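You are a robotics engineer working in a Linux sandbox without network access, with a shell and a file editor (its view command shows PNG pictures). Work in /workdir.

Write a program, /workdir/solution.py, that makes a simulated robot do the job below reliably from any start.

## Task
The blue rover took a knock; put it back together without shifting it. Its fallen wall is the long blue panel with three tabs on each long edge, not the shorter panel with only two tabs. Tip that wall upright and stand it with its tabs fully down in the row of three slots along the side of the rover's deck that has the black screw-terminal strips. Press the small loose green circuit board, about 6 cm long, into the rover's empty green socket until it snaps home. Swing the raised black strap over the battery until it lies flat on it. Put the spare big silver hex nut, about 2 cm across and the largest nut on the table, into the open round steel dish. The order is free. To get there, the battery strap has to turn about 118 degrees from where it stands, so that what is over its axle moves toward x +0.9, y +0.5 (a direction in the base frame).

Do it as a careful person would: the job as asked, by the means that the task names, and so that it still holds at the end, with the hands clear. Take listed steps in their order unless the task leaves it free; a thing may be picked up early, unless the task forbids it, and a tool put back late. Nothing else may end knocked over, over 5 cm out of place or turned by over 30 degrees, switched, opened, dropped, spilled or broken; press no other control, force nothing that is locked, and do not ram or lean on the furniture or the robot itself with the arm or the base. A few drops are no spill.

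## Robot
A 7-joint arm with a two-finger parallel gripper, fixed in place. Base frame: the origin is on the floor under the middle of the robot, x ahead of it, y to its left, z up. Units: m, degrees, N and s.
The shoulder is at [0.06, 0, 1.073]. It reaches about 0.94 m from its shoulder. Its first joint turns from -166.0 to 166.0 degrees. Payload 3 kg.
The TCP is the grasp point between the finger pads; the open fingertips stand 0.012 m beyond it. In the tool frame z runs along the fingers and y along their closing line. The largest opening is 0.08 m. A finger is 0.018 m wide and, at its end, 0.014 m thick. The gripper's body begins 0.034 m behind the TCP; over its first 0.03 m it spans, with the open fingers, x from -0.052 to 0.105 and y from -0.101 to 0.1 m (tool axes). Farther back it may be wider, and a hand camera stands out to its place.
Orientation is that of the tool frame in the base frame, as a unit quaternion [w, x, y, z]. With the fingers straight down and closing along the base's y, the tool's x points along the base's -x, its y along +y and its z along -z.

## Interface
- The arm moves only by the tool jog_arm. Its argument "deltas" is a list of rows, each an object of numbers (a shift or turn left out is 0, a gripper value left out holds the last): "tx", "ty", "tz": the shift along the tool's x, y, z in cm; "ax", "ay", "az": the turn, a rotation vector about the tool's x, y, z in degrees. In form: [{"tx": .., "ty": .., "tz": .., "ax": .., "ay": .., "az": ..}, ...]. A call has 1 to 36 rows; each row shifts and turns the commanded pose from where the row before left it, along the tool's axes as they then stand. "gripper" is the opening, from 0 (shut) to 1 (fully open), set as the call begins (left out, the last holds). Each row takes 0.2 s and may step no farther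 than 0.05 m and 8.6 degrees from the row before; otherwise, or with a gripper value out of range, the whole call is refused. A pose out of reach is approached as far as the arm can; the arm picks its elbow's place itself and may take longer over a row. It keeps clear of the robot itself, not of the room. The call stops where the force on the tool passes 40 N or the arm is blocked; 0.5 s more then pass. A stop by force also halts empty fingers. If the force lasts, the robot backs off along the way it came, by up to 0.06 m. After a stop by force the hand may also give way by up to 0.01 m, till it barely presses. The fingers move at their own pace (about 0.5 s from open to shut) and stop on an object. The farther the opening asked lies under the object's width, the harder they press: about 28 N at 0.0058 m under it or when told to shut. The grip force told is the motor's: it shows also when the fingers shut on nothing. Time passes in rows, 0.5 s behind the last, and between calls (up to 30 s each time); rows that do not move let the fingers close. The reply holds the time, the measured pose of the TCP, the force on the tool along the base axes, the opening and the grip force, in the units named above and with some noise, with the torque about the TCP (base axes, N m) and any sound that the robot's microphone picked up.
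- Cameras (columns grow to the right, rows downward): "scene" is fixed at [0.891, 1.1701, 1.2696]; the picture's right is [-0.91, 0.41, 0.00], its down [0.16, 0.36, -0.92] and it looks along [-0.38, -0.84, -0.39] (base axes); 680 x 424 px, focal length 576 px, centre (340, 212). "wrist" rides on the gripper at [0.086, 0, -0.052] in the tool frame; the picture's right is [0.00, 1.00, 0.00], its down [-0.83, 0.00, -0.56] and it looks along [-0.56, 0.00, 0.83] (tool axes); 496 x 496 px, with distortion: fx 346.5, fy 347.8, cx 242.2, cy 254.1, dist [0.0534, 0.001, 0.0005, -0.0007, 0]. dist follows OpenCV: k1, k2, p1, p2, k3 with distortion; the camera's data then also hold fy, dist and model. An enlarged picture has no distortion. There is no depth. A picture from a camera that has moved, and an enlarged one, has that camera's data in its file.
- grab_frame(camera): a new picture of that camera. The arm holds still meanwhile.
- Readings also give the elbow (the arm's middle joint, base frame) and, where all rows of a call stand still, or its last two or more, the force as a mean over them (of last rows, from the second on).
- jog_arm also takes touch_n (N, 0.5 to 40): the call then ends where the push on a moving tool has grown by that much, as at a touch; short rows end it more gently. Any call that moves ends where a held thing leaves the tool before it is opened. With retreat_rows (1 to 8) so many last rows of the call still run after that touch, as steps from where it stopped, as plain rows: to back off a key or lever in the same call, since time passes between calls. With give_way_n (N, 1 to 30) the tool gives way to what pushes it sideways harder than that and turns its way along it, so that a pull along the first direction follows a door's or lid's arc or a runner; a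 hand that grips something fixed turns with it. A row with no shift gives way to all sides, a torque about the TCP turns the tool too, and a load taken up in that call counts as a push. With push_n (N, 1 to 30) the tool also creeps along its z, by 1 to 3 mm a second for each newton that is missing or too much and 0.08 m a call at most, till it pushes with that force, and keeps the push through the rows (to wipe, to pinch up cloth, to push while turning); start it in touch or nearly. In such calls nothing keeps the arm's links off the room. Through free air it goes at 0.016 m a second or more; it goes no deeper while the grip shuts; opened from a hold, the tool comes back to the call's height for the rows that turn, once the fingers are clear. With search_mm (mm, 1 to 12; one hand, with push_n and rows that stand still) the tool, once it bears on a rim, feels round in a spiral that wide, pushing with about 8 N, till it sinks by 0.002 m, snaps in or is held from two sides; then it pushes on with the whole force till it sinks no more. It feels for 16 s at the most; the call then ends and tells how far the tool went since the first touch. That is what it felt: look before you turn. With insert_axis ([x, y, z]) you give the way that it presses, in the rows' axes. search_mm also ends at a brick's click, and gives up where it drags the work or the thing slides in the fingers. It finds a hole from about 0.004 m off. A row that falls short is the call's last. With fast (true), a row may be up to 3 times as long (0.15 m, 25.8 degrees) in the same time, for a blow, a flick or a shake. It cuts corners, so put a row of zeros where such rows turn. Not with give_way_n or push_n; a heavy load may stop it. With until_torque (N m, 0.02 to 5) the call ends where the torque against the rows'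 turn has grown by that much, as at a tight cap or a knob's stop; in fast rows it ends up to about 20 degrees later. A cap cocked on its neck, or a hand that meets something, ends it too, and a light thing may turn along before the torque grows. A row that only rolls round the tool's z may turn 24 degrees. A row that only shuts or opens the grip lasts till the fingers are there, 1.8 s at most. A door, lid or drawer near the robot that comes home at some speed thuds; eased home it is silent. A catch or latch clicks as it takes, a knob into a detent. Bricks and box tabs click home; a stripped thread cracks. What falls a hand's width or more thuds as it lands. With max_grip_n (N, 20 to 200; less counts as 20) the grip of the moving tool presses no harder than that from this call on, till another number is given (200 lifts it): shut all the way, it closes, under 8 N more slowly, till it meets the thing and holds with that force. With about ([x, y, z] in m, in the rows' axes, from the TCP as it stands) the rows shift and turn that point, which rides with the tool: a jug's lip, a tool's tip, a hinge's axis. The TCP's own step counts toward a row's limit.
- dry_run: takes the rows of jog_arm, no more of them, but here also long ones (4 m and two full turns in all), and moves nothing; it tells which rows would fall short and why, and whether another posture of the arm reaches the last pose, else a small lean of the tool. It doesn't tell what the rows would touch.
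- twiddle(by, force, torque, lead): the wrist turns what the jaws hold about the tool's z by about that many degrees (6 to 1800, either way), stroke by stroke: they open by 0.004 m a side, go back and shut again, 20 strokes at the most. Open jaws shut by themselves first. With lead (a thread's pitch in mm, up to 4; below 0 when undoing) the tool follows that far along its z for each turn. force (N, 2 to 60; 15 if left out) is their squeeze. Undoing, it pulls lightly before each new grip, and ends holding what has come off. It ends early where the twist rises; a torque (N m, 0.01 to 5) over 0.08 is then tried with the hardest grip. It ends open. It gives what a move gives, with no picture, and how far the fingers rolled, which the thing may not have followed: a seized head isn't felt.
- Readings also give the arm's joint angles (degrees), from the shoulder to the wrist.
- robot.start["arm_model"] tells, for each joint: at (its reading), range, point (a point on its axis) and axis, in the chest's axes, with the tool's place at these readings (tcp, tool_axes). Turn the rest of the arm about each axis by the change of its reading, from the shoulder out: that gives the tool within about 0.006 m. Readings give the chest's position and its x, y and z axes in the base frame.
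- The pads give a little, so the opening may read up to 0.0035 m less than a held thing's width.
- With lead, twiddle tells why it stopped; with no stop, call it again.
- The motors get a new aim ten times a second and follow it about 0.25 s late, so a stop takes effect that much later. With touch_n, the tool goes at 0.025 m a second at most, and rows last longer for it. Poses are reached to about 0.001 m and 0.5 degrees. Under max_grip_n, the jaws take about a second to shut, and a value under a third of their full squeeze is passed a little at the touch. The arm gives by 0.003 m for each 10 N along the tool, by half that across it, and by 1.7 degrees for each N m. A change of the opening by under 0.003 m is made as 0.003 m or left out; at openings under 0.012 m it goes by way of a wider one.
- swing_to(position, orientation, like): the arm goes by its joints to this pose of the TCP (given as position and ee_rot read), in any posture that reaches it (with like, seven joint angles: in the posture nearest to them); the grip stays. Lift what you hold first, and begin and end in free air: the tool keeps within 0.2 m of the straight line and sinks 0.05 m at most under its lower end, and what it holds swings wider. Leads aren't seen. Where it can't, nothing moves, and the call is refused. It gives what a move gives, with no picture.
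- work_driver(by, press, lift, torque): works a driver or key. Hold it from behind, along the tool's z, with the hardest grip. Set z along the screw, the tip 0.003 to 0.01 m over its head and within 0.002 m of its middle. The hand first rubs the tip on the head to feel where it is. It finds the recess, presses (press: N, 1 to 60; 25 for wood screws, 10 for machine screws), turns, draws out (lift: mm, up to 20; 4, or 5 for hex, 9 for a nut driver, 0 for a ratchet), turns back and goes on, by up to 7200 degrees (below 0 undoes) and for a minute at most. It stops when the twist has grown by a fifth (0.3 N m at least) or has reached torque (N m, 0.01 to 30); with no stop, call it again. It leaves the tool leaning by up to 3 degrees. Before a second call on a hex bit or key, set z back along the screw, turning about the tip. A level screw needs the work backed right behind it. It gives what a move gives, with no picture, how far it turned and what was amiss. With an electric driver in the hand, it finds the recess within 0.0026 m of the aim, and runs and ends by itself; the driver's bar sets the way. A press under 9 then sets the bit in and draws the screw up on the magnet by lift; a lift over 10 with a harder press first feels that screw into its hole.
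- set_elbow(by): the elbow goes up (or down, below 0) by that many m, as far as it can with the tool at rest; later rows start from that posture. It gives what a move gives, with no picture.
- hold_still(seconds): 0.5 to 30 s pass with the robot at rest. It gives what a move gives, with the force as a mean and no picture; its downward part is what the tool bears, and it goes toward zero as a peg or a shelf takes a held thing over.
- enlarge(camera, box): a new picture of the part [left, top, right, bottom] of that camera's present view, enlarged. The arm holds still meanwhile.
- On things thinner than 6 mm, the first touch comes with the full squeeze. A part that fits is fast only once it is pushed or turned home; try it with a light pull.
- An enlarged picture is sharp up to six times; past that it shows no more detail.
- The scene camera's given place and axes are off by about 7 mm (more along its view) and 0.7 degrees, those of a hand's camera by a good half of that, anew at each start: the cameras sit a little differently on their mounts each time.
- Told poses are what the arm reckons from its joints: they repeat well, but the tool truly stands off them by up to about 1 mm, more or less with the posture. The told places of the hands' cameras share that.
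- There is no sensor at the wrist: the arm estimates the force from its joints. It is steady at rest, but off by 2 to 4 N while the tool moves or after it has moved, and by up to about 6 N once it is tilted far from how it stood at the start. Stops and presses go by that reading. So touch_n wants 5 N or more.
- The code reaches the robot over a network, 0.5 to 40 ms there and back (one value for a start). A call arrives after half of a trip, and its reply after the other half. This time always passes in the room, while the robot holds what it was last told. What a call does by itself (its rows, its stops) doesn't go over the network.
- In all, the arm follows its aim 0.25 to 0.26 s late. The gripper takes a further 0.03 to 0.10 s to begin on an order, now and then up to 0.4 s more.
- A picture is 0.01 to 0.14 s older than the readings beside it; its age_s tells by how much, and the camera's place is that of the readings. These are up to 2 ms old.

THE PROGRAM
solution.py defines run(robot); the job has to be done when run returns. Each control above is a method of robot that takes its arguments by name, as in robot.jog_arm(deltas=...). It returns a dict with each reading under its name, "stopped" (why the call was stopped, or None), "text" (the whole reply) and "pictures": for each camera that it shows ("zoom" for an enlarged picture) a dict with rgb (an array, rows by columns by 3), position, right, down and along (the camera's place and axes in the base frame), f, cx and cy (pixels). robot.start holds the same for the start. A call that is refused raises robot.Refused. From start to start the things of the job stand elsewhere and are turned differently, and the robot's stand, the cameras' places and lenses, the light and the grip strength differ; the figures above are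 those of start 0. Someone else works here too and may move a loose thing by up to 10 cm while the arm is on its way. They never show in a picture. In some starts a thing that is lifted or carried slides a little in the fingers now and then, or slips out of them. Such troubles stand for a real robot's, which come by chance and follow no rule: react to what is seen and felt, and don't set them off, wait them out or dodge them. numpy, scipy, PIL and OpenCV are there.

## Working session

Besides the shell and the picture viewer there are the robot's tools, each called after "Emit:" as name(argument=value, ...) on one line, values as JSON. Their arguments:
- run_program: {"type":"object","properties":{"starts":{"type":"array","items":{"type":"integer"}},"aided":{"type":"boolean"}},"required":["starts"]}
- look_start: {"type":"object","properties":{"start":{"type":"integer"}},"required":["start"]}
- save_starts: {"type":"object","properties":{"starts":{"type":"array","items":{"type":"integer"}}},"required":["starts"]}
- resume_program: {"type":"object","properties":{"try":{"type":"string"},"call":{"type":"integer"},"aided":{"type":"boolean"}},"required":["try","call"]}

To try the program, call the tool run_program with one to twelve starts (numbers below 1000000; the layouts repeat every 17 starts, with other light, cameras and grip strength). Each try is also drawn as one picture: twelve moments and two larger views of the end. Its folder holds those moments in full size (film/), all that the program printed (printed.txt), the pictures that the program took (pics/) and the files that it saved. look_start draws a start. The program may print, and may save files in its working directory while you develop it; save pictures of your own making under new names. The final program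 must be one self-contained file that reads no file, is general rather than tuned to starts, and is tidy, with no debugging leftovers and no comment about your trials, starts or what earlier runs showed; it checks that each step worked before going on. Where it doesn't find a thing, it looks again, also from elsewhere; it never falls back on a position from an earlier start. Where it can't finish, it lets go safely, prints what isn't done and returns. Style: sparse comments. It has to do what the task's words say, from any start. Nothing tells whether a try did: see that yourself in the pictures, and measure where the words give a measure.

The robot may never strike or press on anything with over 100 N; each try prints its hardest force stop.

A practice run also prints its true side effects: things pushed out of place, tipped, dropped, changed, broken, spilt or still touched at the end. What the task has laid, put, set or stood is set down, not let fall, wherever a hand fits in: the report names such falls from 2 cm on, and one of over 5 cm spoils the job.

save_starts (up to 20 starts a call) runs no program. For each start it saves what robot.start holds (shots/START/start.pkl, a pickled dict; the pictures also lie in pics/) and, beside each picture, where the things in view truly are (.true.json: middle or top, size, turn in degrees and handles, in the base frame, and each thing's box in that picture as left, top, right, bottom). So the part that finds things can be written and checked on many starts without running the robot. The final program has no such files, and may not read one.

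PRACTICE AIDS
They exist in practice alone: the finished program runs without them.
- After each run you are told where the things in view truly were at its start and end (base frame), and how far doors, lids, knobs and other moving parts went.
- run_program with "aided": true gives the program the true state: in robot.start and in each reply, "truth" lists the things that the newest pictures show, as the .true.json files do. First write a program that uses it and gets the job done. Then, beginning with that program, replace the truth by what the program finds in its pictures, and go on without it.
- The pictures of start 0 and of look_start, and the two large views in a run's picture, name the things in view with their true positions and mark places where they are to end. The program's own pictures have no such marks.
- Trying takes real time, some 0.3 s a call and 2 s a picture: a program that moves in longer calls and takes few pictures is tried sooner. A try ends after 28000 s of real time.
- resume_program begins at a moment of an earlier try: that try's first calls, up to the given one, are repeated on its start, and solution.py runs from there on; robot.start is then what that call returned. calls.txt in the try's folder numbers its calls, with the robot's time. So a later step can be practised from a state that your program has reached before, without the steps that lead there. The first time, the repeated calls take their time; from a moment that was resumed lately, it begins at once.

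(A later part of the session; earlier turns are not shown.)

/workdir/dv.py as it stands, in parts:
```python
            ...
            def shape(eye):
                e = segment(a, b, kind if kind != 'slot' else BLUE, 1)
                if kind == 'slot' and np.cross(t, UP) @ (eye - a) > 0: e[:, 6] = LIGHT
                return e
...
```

```bash
cd /workdir && cat src/e_job.py
```

```text
# ---------------------------------------------------------------- the job

TRIES, HAND_ROOM = 8, 147
SPIRAL = np.array([0.14 * angle * np.array([np.cos(angle), np.sin(angle)]) for angle in 3.5 * np.arange(40) ** 0.5])

Grasp = namedtuple('Grasp', 'tool width gap onward', defaults=[()])


class Job:
    def __init__(self, robot):
        self.arm, self.rover, self.bench = Arm(robot), None, BENCH_HEIGHT
        self.wall = Part('wall', WALL, guess_wall, 150, (12, 8, 4, 2, 1), 0.8, 0.7)
        self.board = Part('board', BOARD, guess_board, 38, (4, 2.5, 1.5, 0.7), 0.35, 0.6)
        self.nut = Part('nut', NUT, guess_nut, 20, (2.5, 1.5, 1, 0.6), 0.4, 0.75)
        self.dish = Part('dish', dish_edges, guess_dish, 60, (4, 3, 2, 1), 1.2, 0.5)
        self.load = self.held = self.put_down = None
        self.board_print = self.wall_home = None
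        self.strap_pressed = self.board_snapped = self.board_pressed = False

    def see_to(self, is_done, step):
        """Repeats the step till it is seen to be done; returns what is amiss if it never is."""
        amiss = 'it did not hold'
        for attempt in range(TRIES + 1):
            try:
                if is_done():
                    return None
                if attempt < TRIES:
                    step()
            except (Trouble, self.arm.robot.Refused) as trouble:
                amiss = str(trouble)
                self.recover()
        return amiss

    def recover(self):
        """Sets down what is still in the fingers and lifts the hand clear."""
        arm = self.arm
        with suppress(Trouble, arm.robot.Refused):
            if self.put_down:
                arm.grip(0)
            if self.put_down and arm.gap > 1:
                far = apart(arm.aim.p, self.put_down.p) > 20
                arm.move(*route(arm.aim, self.put_down + 25 * UP, self.rover.p[2] + 110 if far else 0), step=15)
                arm.feel_to(self.put_down, 6, 20)
        with suppress(Trouble, arm.robot.Refused):
            self.let_go()

    # ---- finding things

    def look_down(self, spot, height):
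        """Puts the camera straight over the spot, or as near to that as the arm reaches."""
        now = hand_angles(self.arm.aim)[0]
        for lean in (CAMERA_LEAN, 50):
            for yaw in sorted(azimuth(spot) + np.array([-90, 90, 135, 170]), key=lambda y: abs(y - now)):
                pose = self.arm.looking_at(spot, height, yaw, lean)
                if self.arm.reaches(pose):
                    self.arm.travel(pose, gripper=1.0)
                    return True
        return False

    def spots_about(self, middle, spacing, height):
        """Places ahead of the robot and in its reach, to the left of middle first."""
        centre = level((*middle[:2], height), azimuth(middle))
        around = [centre.nudged(rz=angle)((spacing, 0, 0)) for angle in (110, 70, -110, -70, 0)]
        return [spot for spot in around if 380 < apart(spot, SHOULDER) < 850]

    def find_rover(self):
        arm, height = self.arm, BENCH_HEIGHT + DECK_HEIGHT
        picture = arm.robot.grab_frame(camera='scene')['pictures']['scene']
        ahead = np.array([600, 0, height])
        patches = find_patches(View(picture, told_place(picture)), ahead, 700, BLUE, DECK_SIZE, 0.1)
        spots = [patch.p for patch in patches if 300 < apart(patch.p, SHOULDER) < 850]
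        spots += [ahead] + self.spots_about(ahead, 330, height)
        arm.move(arm.aim + 0.4 * (spots[0] - arm.aim.p) * [1, 1, 0])
        for spot in spots:
            for _ in range(2):
                if not self.look_down(spot, 380):
                    break
                view = arm.look()
                patches = find_patches(view, spot, 280, BLUE, DECK_SIZE, 0.15, 1)
                if not patches:
                    break
                guesses = [patches[0].nudged(rz=yaw).nudged(*-DECK_MIDDLE) for yaw in range(0, 360, 90)]
                score, rover = best_fit([view], rover_edges, guesses, (14, 10, 6, 4, 2, 1), 1, (20, 20, 8, 0, 0, 5))
                if score > 0.7 and apart(rover(DECK_MIDDLE), spot) < 100:
                    return self.calibrate(rover, view)
                spot = patches[0].p
        raise Trouble('the rover was not found')

    def calibrate(self, rover, view):
        """Views of the deck from all sides give both the rover's pose and the camera's true mount."""
        arm, middle = self.arm, rover(DECK_MIDDLE)
        ways = np.array([(-80, 0, 270), (0, 0, 270), (90, 34, 260), (120, 0, 270), (170, 34, 340)])
        views = [view, *arm.look_around(middle, ways + (azimuth(middle), 0, 0))]
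        rover, correction = fit(views, rover_edges, rover, (20, 20, 8, 0, 0, 5),
                                (24, 18, 14, 11, 8, 6, 4, 3, 2, 1.5, 1), (4, 4, 8, 0.6, 0.6, 0.6))
        if agreement(views, rover_edges, rover, 1) < 0.7:
            raise Trouble('the views of the rover disagree')
        arm.mount, arm.hub = arm.mount @ correction, middle
        self.rover, self.bench = rover, rover.p[2] - DECK_HEIGHT

    def measure_rover(self, over, *targets):
        """The rover as it shows from the posture of work, in which the arm's own errors cancel."""
        arm = self.arm
        poses = (hand(self.rover(over), self.rover.yaw + yaw) for yaw in (-90, 90))
        pose = next(filter(arm.reaches, poses), None)
        if pose is None:
            raise Trouble('the rover is out of reach')
        arm.travel(pose, gripper=1.0)
        views = [arm.look()] + [arm.look(self.rover(target), 50) for target in targets]
        score, rover = best_fit(views, rover_edges, [self.rover], (5, 3, 2, 1, 0.7), 0.6, (3, 3, 1, 0, 0, 0.5))
        if score < 0.6:
            self.find_rover()
            raise Trouble('the rover was not where it had been')
        return rover

    def seek(self, part, spot, half):
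        """Looks for the part on the bench about the spot, from where the camera is."""
        for guesses in part.guess(self.arm.look(), np.array([*spot[:2], self.bench]), half):
            if self.off_deck(guesses[0].p) > 0 and part.confirm([self.arm.look(guesses[0].p, part.radius)], guesses):
                return True
        return False

    def locate(self, part):
        known = [other.pose.p for other in (part, self.dish, self.nut) if other.pose]
        for spot in known[:2] + self.spots_about(self.rover(DECK_MIDDLE), 350, self.bench):
            spot = np.array([*spot[:2], self.bench])
            if self.look_down(spot, 390) and self.seek(part, spot, 280):
                return
        raise Trouble(f'the {part.name} was not found')

    def check_place(self, part):
        if not part.confirm([self.arm.look(part.pose.p, part.radius)], [part.pose]):
            raise Trouble(f'the {part.name} has left its place')

    def off_deck(self, points):
        return (abs(self.rover.inverse()(points) - DECK_MIDDLE)[..., :2] - np.divide(DECK_SIZE, 2)).max(-1)

    def way_out(self, points, distance):
        """The shortest shift that brings the points that far off the deck."""
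        axes = self.rover.R.T[:2]
        shifts = (length * sign * axis for length in range(0, 700, 5) for sign in (1, -1) for axis in axes)
        return next(shift for shift in shifts if (self.off_deck(points + shift) > distance).all())

    # ---- handling things

    def floor(self, points):
        """How high the bench, the rover or the dish may reach under each point."""
        fittings = np.where(self.rover.inverse()(points)[:, 0] > 12, 32, 8)
        heights = np.where(self.off_deck(points) < 23, DECK_HEIGHT + fittings, 3)
        if self.dish.pose:
            heights = np.maximum(heights, (apart(points, self.dish.pose.p) < DISH_RADIUS + 20) * (DISH_HEIGHT + 5))
        return self.bench + heights

    def clear(self, tool):
        body = tool(HAND_POINTS)
        return (body[:, 2] > self.floor(body)).all()

    def approach(self, part, grasps, distance):
        """Stops that far short of a workable grasp, another one after each miss; returns it in the part's axes."""
        arm = self.arm
        workable = (g for g in grasps if all(map(self.clear, [g.tool, *g.onward[-1:]]))
                    and arm.reaches(g.tool.nudged(z=-distance), g.tool, *g.onward))
        workable = list(islice(workable, part.misses + 1))
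        if not workable:
            raise Trouble(f'there is no way to the {part.name}')
        tool, part.width, gap, _ = workable[part.misses % len(workable)]
        arm.travel(tool.nudged(z=-distance), gripper=gap / FULL_GAP)
        return part.pose.inverse() @ tool

    def take(self, part, grasp, beyond=0, **options):
        """Shuts the fingers on the part, the grasp given in its axes."""
        arm, tool = self.arm, part.pose @ grasp
        part.misses += 1
        if not arm.feel_to(tool, beyond, down=tool.R[:, 2]):
            raise Trouble(f'something is in the way at the {part.name}')
        arm.grip(0, **options)
        held = arm.pose.inverse() @ part.pose
        self.load, self.held, self.put_down = part, held + (0, grasp.inverse().p[1] - held.p[1], 0), arm.pose
        part.pose = arm.pose @ self.held
        self.check_hold()
        part.misses = 0

    def check_hold(self):
        if not np.min(self.load.width) - 3.5 < self.arm.gap < np.max(self.load.width) + 2.5:
            raise Trouble(f'the {self.load.name} is not in the fingers')

    def carry(self, *way):
        self.arm.move(*way, step=14)
        self.load.pose = self.arm.pose @ self.held
        self.check_hold()

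    def lift_gently(self, put_down):
        """A load that is caught on the rover is left there; a free one has that place to be put down."""
        self.put_down = None
        self.arm.move(self.arm.aim + 8 * UP, step=2, touch_n=8)
        self.put_down = put_down

    def let_go(self, rise=40):
        if self.load:
            self.load.pose = self.arm.pose @ self.held
        self.load = self.put_down = None
        self.arm.grip(min(self.arm.gap + 7, FULL_GAP))
        self.arm.move(self.arm.aim + UP * np.clip(CRUISE - self.arm.aim.p[2], 0, rise), step=10)

    # ---- the strap

    def strap_is_flat(self):
        if not (self.strap_pressed and self.look_down(self.rover(STRAP_AXLE + (25, 0, 0)), 230)):
            return False
        view = self.arm.look()
        green = [tint(view.sample(view.project(self.rover(STRAP_AXLE + lattice(range(12, 44, 3), ys, [3])))[None]),
                      GREEN).mean() for ys in (range(-6, 7, 3), range(-45, -25, 3))]
        return green[0] < 0.3 * green[1]

    def shut_strap(self):
        arm = self.arm
        for yaw in (0, 180):
            way = [hand(self.rover(STRAP_AXLE + (x, 0, z + FINGERTIP)), self.rover.yaw + yaw)
                   for x, z in ((-50, 90), (-48, 34), (5, 34), (25, 28), (30, 12), (30, 3))]
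            if arm.reaches(*way):
                break
        arm.travel(way[0], gripper=0.0)
        arm.move(way[1], step=10, touch_n=12)
        arm.move(*way[2:5], step=5, touch_n=12)
        if not arm.feel_to(way[5], 5):
            raise Trouble('the strap does not go down')
        arm.press(8)
        self.strap_pressed = True
        arm.move(way[5] + 70 * UP, step=15)

    # ---- the nut

    def nut_is_in_dish(self):
        self.locate(self.dish)
        floor = self.dish.pose.p + DISH_FLOOR * UP
        view = self.arm.look(floor, 40)
        return any(apart(guesses[0].p, floor) < 32 and self.nut.confirm([view], guesses)
                   for guesses in guess_nut(view, floor, 35))

    def stow_nut(self):
        arm, nut, dish = self.arm, self.nut, self.dish
        self.locate(nut)
        spot = np.array([*nut.pose.p[:2], self.bench + 1.7])
        tools = [hand(spot, nut.pose.yaw + turn, lean).nudged(z=-FINGERTIP - 0.15 * abs(lean))
                 for lean in (0, -15) for turn in range(30, 360, 60)]

        def awkwardness(tool):
            crowding = max(0, DISH_RADIUS + 12 - apart(tool([(0, 24, 0), (0, -24, 0)]), dish.pose.p).min())
            return 20 * crowding + abs(hand_angles(tool) - (azimuth(spot) + 20, 0)) @ (1, 20)

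        grasp = self.approach(nut, [Grasp(tool, NUT_FLATS, 28) for tool in sorted(tools, key=awkwardness)], 45)
        self.check_place(nut)
        self.take(nut, grasp)
        spot = dish.pose.p + UP * (DISH_FLOOR + 1)
        yaws = hand_angles(arm.aim)[0], azimuth(spot)
        drops = (hand(spot, yaw, lean).nudged(z=-FINGERTIP) for yaw, lean in zip(yaws, (0, -15)))
        drop = next((drop for drop in drops if arm.reaches(drop + 12 * (drop.p - SHOULDER) / 800)), None)
        if drop is None:
            raise Trouble('the dish is out of reach')
        self.carry(*route(arm.aim, drop + 30 * UP, drop.p[2] + 30))
        drop = dish.pose.inverse() @ drop
        self.check_place(dish)
        if not arm.feel_to(dish.pose @ drop, 5, 4):
            raise Trouble('something is in the way in the dish')
        self.let_go()

    # ---- the board

    def trace_board(self):
        """Finds the board by its print near where it was last; false if it does not show there."""
        arm, board = self.arm, self.board
        height = self.rover(SEAT.p)[2] if self.off_deck(board.pose.p) < 20 else self.bench
        spot = np.array([*board.pose.p[:2], height])
        # Glare or a steep tilt may hide the print from some sides.
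        ways = [(azimuth(spot) + yaw, lean, self.rover.p[2] + 265 - height)
                for yaw, lean in ((-90, 34), (-90, 8), (-90, 52), (0, 0), (90, 34), (90, 0), (150, 10))]
        for _ in arm.look_around(spot, ways):
            for shift in sorted(lattice((-60, 0, 60), (-60, 0, 60), [0]), key=np.linalg.norm):
                pose = self.board_print.find([arm.look(spot + shift, 50)], height)
                if pose and self.bench - 15 < pose.p[2] < self.rover.p[2] + 55:
                    board.pose = self.board_print.find(arm.look_around(pose.p, ways, 40), pose.p[2]) or pose
                    return True
        return False

    def find_board(self):
        """Its print tells which face is up; on the bench its outline tells its place more closely."""
        board = self.board
        if self.board_print and self.trace_board():
            if board.pose.p[2] < self.bench + 4:
                spot = np.array([*board.pose.p[:2], self.bench + BOARD.half])
                board.confirm([self.arm.look(spot, board.radius)], [level(spot, board.pose.yaw)])
            return
        self.locate(board)
        if not self.board_print:
            self.board_print = Print(board.view, board.pose, 1.2, (25, 9.5))
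            board.yard = level(board.pose.p + self.way_out([board.pose.p], HAND_ROOM), self.rover.yaw)
        elif not self.board_print.find([board.view], self.bench):
            board.pose = board.pose.nudged(rx=180)

    def board_is_on(self, seat):
        off = seat.inverse() @ self.board.pose
        return np.linalg.norm(off.p[:2]) < 2.3 and off.tilt < 8 and abs(off.R[0, 1]) < 0.1

    def grasps_across_board(self, width, xs=(0,)):
        pose = self.board.pose
< truncated lines 306-319 >
...s(board.pose.R[2, 1]) * BOARD_WIDTH / 2, give_way_n=5)
        hang = max(FINGERTIP, arm.pose.p[2] - board.pose(BOARD.points)[:, 2].min())
        place = hand(board.yard.p + hang * UP, board.yard.yaw)
        self.lift_gently(place)
        self.carry(*route(arm.aim, place + 15 * UP, self.floor(board.pose(BOARD.points)).max() + hang + 18))
        arm.feel_to(place, 8, 15)
        self.let_go()

    def drag_board(self):
        """Slides it away from beside the deck, pinched if the fingers fit round it, else under their shut tips."""
        arm, board = self.arm, self.board
        yaw, xs = bearing(-self.way_out([board.pose.p], HAND_ROOM)), (0, 11, -11, 21, -21)

        def tool(x, lean):
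            return hand(board.pose((x, 0, 0)) + 2 * UP, yaw, lean).nudged(x=8 * np.sign(lean), z=-FINGERTIP)

        grasps = [Grasp(tool(x, lean), 0, 0) for x in xs for lean in (0, -27)]
        for turn, width, holds in ((0, BOARD_WIDTH, xs), (90, BOARD_LENGTH, [0])):
            square = abs(np.cos(np.radians(board.pose.yaw + turn - yaw))) > 0.92
            if square and apart(board.pose.p, self.rover(HANGING_WIRES)) > 38 + width / 2:
                grasps[:0] = [Grasp(tool(x, lean), width, width + 16) for lean in (0, -27) for x in holds]
        self.take(board, self.approach(board, grasps, 40), 5.5, give_way_n=5)
        self.put_down, shift = None, (board.yard.p - board.pose.p) * [1, 1, 0]
        if board.width:
            self.carry(arm.aim + 2 * UP)
        else:
            arm.press(8)
        arm.move(arm.aim + shift * min(1, 65 / np.linalg.norm(shift)), step=4)
        self.let_go()

    def flip_board(self):
        """Takes it by one end, swings the other through under the fingers and lays it over on that."""
        arm, board = self.arm, self.board
        spot = level((*board.pose.p[:2], self.bench), board.yard.yaw)
        tool, foot = spot @ hand((-19, 0, 0), 0, -16).nudged(z=-FINGERTIP - 2.4), board.yard.nudged(rz=180)
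        arc = [foot.nudged(ry=angle) @ hand((0, 0, 43), 0, 82 - 1.7 * angle).nudged(z=-FINGERTIP)
               for angle in range(6, 80, 8)]
        way = [*route(tool, foot @ hand((0, 0, 70), 0), foot.p[2] + 70), arc[0] + 20 * UP]
        self.take(board, self.approach(board, [Grasp(tool, BOARD_WIDTH, 31, way + arc)], 45))
        self.put_down = None
        self.carry(*way)
        arm.move(*arc, step=4)
        self.let_go()

    def lay_board(self, seat):
        """Takes it from the bench, or from where it lies askew on the socket, and lays it on its seat."""
        arm, board = self.arm, self.board
        if board.pose.p[2] < self.bench + 4:
            grasp = self.approach(board, self.grasps_across_board(BOARD_WIDTH), 55)
            self.check_place(board)
        else:
            grasp = self.approach(board, self.grasps_by_shield(0, 180), 55)
            if arm.feel_to(board.pose @ grasp.nudged(z=-8), down=-board.pose.R[:, 2]):
                arm.settle(board.pose @ grasp.nudged(z=-8), 0.5, 0)
        self.take(board, grasp, 3.5)
        place = seat @ self.held.inverse()
        place = hand(place.p, hand_angles(place)[0])
        # Wires arch over one end of the socket.
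        height = place.p[2] + (30 if apart(arm.pose.p, place.p) > 12 else 4)
        self.carry(*route(arm.aim + 4 * UP, place + 6 * UP + 3 * seat.R[:, 0], height))
        arm.settle(place + 6 * UP, 0.35, 25)
        self.check_hold()
        arm.feel_to(place, 3)
        self.let_go(25)
        if not (self.trace_board() and self.board_is_on(seat)):
            raise Trouble('the board lies beside its seat')

    def seat_board(self):
        arm, board = self.arm, self.board
        arm.sounds = ''
        seat = self.measure_rover(SEAT.p + 65 * UP, SEAT.p) @ SEAT
        thumb = hand(seat.p + UP * (FINGERTIP + 2.5), hand_angles(arm.aim)[0])
        self.find_board()
        pose, tools = board.pose, [grasp.tool for grasp in self.grasps_across_board(BOARD_WIDTH)]
        if pose.p[2] < self.bench + 30 and not any(self.clear(tool) and arm.reaches(tool) for tool in tools):
            return self.drag_board()
        if pose.R[2, 2] < 0:
            off = board.yard.inverse() @ pose
            in_yard = abs(off.p[0]) < 25 and abs(off.p[1]) < 5 and abs(off.R[1, 0]) < 0.07
            return self.flip_board() if in_yard else self.fetch_board()
        if pose.p[2] > self.bench + 4 and (apart(pose.p, seat.p) > 20 or pose.tilt > 20 or board.misses > 1):
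            return self.fetch_board()
        if self.board_pressed or not self.board_is_on(seat):
            self.board_pressed = False
            self.lay_board(seat)
        arm.travel(thumb + 20 * UP, gripper=0.0)
        arm.settle(thumb + 6 * UP, 0.5, 0)
        self.board_pressed = arm.feel_to(thumb, 4)
        for force in (10, 14, 18, 22, 26, 30):
            if self.board_pressed and 'snap' not in arm.sounds:
                arm.press(force)
        self.board_snapped = 'snap' in arm.sounds
        arm.move(thumb + 50 * UP, step=10)

    # ---- the wall

    def wall_laid(self, pose):
        """The wall let down onto the bench from this pose: on its tabs if they point downward, else flat."""
        spot = level((*pose.p[:2], self.bench), pose.yaw)
        if pose.R[2, 1] > 0.6:
            return spot.nudged(z=WALL_FOOT, rx=90)
        return spot.nudged(z=SHEET / 2, rx=0 if pose.R[2, 2] > 0 else 180)

    def wall_is_at(self, pose, within):
        return abs(self.wall.pose(WALL.points) - pose(WALL.points)).max() < within

    def trace_wall(self):
        """Finds the wall near where it was last, however it stands or leans; false if it does not show there."""
        pose, ways = self.wall.pose, np.array([(-60, 34, 360), (0, 0, 340), (70, 0, 340), (150, 0, 340)])
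        for _ in range(2):
            spot = np.array([*pose.p[:2], self.bench + 60])
            views = list(self.arm.look_around(spot, ways + (azimuth(spot), 0, 0)))
            if len(views) < 2:
                break
            guesses = [level(spot, pose.yaw).nudged(*shift, rz=turn).nudged(rx=roll)
                       for shift in lattice((-50, 50), (-50, 50), [0]) for turn in (0, 60, -60) for roll in (0, 90)]
            guesses = fit_to_colour(views, WALL.points, BLUE, guesses, self.bench, self.rover(DECK_CORNERS))
            score, pose = best_fit(views, WALL, guesses[:6], (10, 7, 4, 2, 1), 0.8, (8, 8, 8, 3, 3, 3))
            # Edges that lie against the deck's own blue do not show.
            if score > (0.42 if self.off_deck(pose.p) < 20 else 0.6):
                self.wall.pose = pose
                if self.wall_is_at(self.wall_laid(pose), 3):
                    self.wall.pose = self.wall_laid(pose)
                return True
        return False

    def find_wall(self):
        wall = self.wall
        if wall.pose:
            spot = np.array([*wall.pose.p[:2], self.bench])
            if self.look_down(spot, 390) and self.seek(wall, spot, 280) or self.trace_wall():
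                return
        self.locate(wall)
        if not wall.yard:
            # The wall is tipped and turned where it was found lying, though well off the rover.
            wall.yard = level(wall.pose.p, bearing(wall.pose.R[:, 1]) - 90)
            wall.yard += self.way_out([wall.pose.p], 180)

    def wall_in_yard(self):
        pose, yard = self.wall.pose, self.wall.yard
        if self.wall_laid(pose).tilt < 45:
            return yard.nudged(ry=0 if pose.R[2, 2] > 0 else 180)
        turn = 0 if abs(wrap(pose.yaw - yard.yaw)) < 90 else 180
        return self.wall_laid(yard.nudged(y=-WALL_FOOT - SHEET / 2, rz=turn).nudged(rx=90))

    def wall_grasps(self):
        """By its faces if it stands, across it if it lies, else by a middle tab."""
        pose, grasps = self.wall.pose, []
        along, across, normal = pose.R.T
        depth = -4 * normal[2]
        for side in (1, -1):
            if across[2] > 0.8:
                grasps.append(Grasp(pointing(pose((0, 19, 0)), -across, side * normal), SHEET, 36))
            if abs(normal[2]) > 0.8:
                grasps.append(Grasp(pointing(pose((0, 0, depth)), depth * normal, side * across), 72.7, FULL_GAP))
        for lean in (0, 30, -30, -55):
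            for x, y, width in MIDDLE_TABS:
                for side in (1, -1):
                    tool = pointing((0, 0, 0), -UP, side * along).nudged(ry=lean)
                    outward = np.sign(y) * 9 * abs(tool.R[:, 0] @ across)
                    tip = pose((x, y + outward, depth)) + UP * abs(lean * normal[2]) / 7
                    if np.sign(y) * across @ tool.R[:, 2] < 0.15:
                        grasps.append(Grasp(tool + tip, width, 56))
        return [grasp._replace(tool=grasp.tool.nudged(z=-FINGERTIP)) for grasp in grasps]

    def way_to_yard(self, tool):
        """The tool's poses as it draws the wall from under the deck, lifts it over, levels it and turns it."""
        wall, goal, row = self.wall.pose, self.wall_in_yard(), self.rover.R[:, 1]
        grasp, points = wall.inverse() @ tool, wall(WALL.points)
        out = self.way_out(points[points[:, 2] < self.rover.p[2] - 25], 30)
        across = (goal.p - wall.p - out) * [1, 1, 0]
        along = row * (across @ row)
        shifts = [*np.linspace(0, along, 15), *np.linspace(along, across, 15)]
        swept = np.vstack([points + out + shift for shift in shifts])
        lifted = tool + out + UP * max(12, (self.floor(swept) - swept[:, 2]).max() + 18)
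        levelled, place = self.wall_laid(wall + out + across) @ grasp + 35 * UP, goal @ grasp
        return [tool + 3 * UP, tool + 3 * UP + out, lifted, lifted + along, lifted + across, levelled,
                *route(levelled, place + 25 * UP, levelled.p[2]), place]

    def shift_wall(self):
        """Brings the wall back to the yard from where it was put or where it fell."""
        arm, wall = self.arm, self.wall
        grasp = self.approach(wall, (g._replace(onward=self.way_to_yard(g.tool)) for g in self.wall_grasps()), 40)
        if self.wall_is_at(self.wall_laid(wall.pose), 1):
            self.check_place(wall)
        self.take(wall, grasp)
        way, self.put_down = self.way_to_yard(arm.pose), None
        self.carry(*way[:2])
        self.lift_gently(way[-1])
        self.carry(*way[2:-1])
        arm.feel_to(way[-1], 6, 20)
        self.let_go(60)

    def tip_wall(self):
        arm, wall = self.arm, self.wall
        x, _, width = MIDDLE_TABS[0]
        tool = hand(wall.pose((x, 33.4, 0)), bearing(wall.pose.R[:, 1]), 35).nudged(z=-FINGERTIP)
        grasp = self.approach(wall, [Grasp(tool, width, 56)], 50)
        self.check_place(wall)
        self.take(wall, grasp)
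        self.put_down, tool = None, wall.pose @ grasp
        hinge = level(wall.pose((0, -WALL_FOOT, 0)) - UP * SHEET / 2, bearing(wall.pose.R[:, 1]) - 90)
        swings = [hinge.nudged(rx=angle) @ hinge.inverse() for angle in range(0, 91, 6)]
        upright = swings[-1] @ wall.pose
        self.carry(*[swing @ tool + 3 * UP for swing in swings])
        arm.feel_to(swings[-1] @ tool, 5)
        self.load, wall.pose = None, upright
        arm.grip(58)
        arm.move(arm.aim.nudged(z=-20) + 30 * UP, arm.aim.nudged(z=-20) + 80 * UP, step=15)

    def check_seat_in_hand(self, pattern):
        match = cv2.matchTemplate(self.arm.load_pattern(), pattern[4:-4, 40:-40], cv2.TM_CCOEFF_NORMED)
        if abs(match.max(0).argmax() - 40) > 5:
            raise Trouble('the wall has slid in the fingers')

    def slot_wall(self):
        arm, wall = self.arm, self.wall
        rover = self.measure_rover((0, 15, 75), (0, 55, 0), (0, -25, 0))
        home = rover @ WALL_HOME
        tools = [hand(wall.pose((0, 31.5, 0)), wall.pose.yaw + turn) for turn in (0, 180)]
        change = home @ wall.pose.inverse()
        grasp = self.approach(wall, (Grasp(tool, SHEET, 40) for tool in tools if arm.reaches(change @ tool)), 40)
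        self.check_place(wall)
        self.take(wall, grasp)
        pattern = arm.load_pattern()
        seen, _ = fit([arm.look()], WALL, arm.pose @ self.held, (0, 0, 1, 0, 0.3, 0), (1.5, 1, 0.6, 0.4))
        self.held = arm.pose.inverse() @ seen
        place = home @ self.held.inverse()
        place = hand(place.p, hand_angles(place)[0])
        turned = Pose(arm.aim.p, place.R)
        self.carry(*route(arm.aim, turned + 30 * UP, turned.p[2] + 30))
        self.put_down = turned
        self.check_seat_in_hand(pattern)
        lead = rover.R[:, 1] * ((turned.p - place.p) @ rover.R[:, 1])
        # It passes over the deck by more than it can slide down in the fingers, lest it drag the rover.
        over = place + (SHEET + 26) * UP
        for stop in (over + lead, over):
            self.carry(stop)
            self.check_seat_in_hand(pattern)
        arm.settle(place + (SHEET + 3) * UP, 0.3, 85)
        self.check_hold()
        if not arm.feel_to(place + SHEET * UP, 4):
            raise Trouble('something is in the way over the slots')
        for step in np.diff(SPIRAL, axis=0):
            if arm.pose.p[2] < place.p[2] + SHEET - 2.5:
                break
            arm.rub(*step, 5)
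        arm.aim = arm.pose
        if not arm.feel_to(place + (arm.pose.p - place.p) * [1, 1, 0], 3, 2):
            raise Trouble('the tabs do not go into the slots')
        arm.press(8)
        self.wall_home = home
        self.let_go(50)

    def stand_wall(self):
        self.find_wall()
        if not self.wall_is_at(self.wall_in_yard(), 20) or not self.wall_is_at(self.wall_laid(self.wall.pose), 1):
            self.shift_wall()
            self.find_wall()
            if not self.wall_is_at(self.wall_in_yard(), 20):
                raise Trouble('the wall did not stay where it was put')
        if self.wall.pose.tilt < 45:
            self.tip_wall()
        self.slot_wall()

    def wall_is_home(self):
        if not self.wall_home:
            return False
        home, yaw = self.wall_home, self.rover.yaw + 180
        views = list(self.arm.look_around(home.p, ((yaw, 10, 270), (yaw, -10, 270))))
        score, pose = best_fit(views, wall_top_edges, [home], (6, 4, 2, 1), 0.8, (2, 4, 1, 0.5, 0.5, 2))
        return score > 0.6 and abs((home.inverse() @ pose)(WALL.points) - WALL.points).max() < SHEET / 2


def run(robot):
    job = Job(robot)
    amiss = job.see_to(lambda: job.rover, job.find_rover)
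    if amiss:
        print('Nothing is done:', amiss)
        return
    steps = {'the strap is not shut': (job.strap_is_flat, job.shut_strap),
             'the nut is not in the dish': (job.nut_is_in_dish, job.stow_nut),
             'the board is not in its socket': (lambda: job.board_snapped, job.seat_board),
             'the wall is not in its slots': (job.wall_is_home, job.stand_wall)}
    # The second round checks that all still holds.
    for _ in range(2):
        faults = {name: job.see_to(*step) for name, step in steps.items()}
    for name, amiss in faults.items():
        if amiss:
            print(f'Not done, {name}: {amiss}')
```

```bash
cd /workdir && python3 - <<'E'
import glob,cv2,numpy as np
ims=[]
for s in range(400,412):
    im=cv2.imread(sorted(glob.glob(f'runs/067_start{s}/film/11_*'))[0])
    h,w=im.shape[:2]
    im=im[int(h*0.35):, :]
    im=cv2.resize(im,(560,int(560*im.shape[0]/w)),interpolation=cv2.INTER_AREA)
    cv2.putText(im,str(s),(3,16),0,0.6,(0,0,255),2); ims.append(im)
cv2.imwrite('v/ends.png',np.vstack([np.hstack(ims[i:i+3]) for i in range(0,12,3)]))
E
for s in 400 404 411; do cmp runs/067_start$s/solution.py solution.py && echo ok; done; python3 -m py_compile solution.py && echo compiled
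```

```text
ok
ok
ok
compiled
```

View /workdir/v/ends.png

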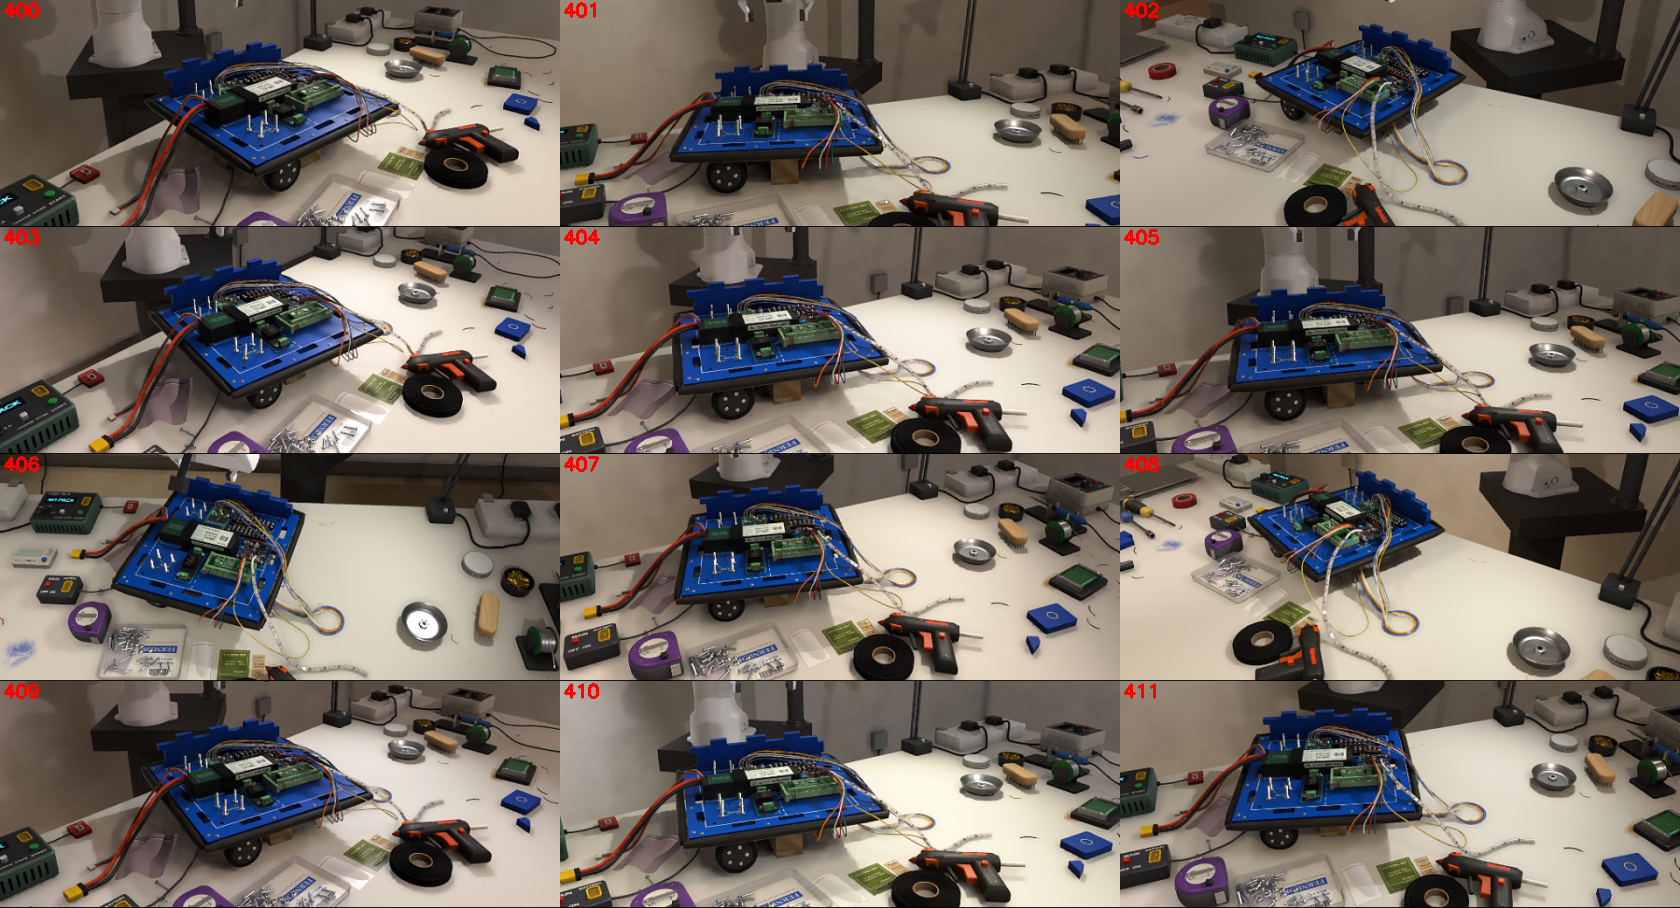

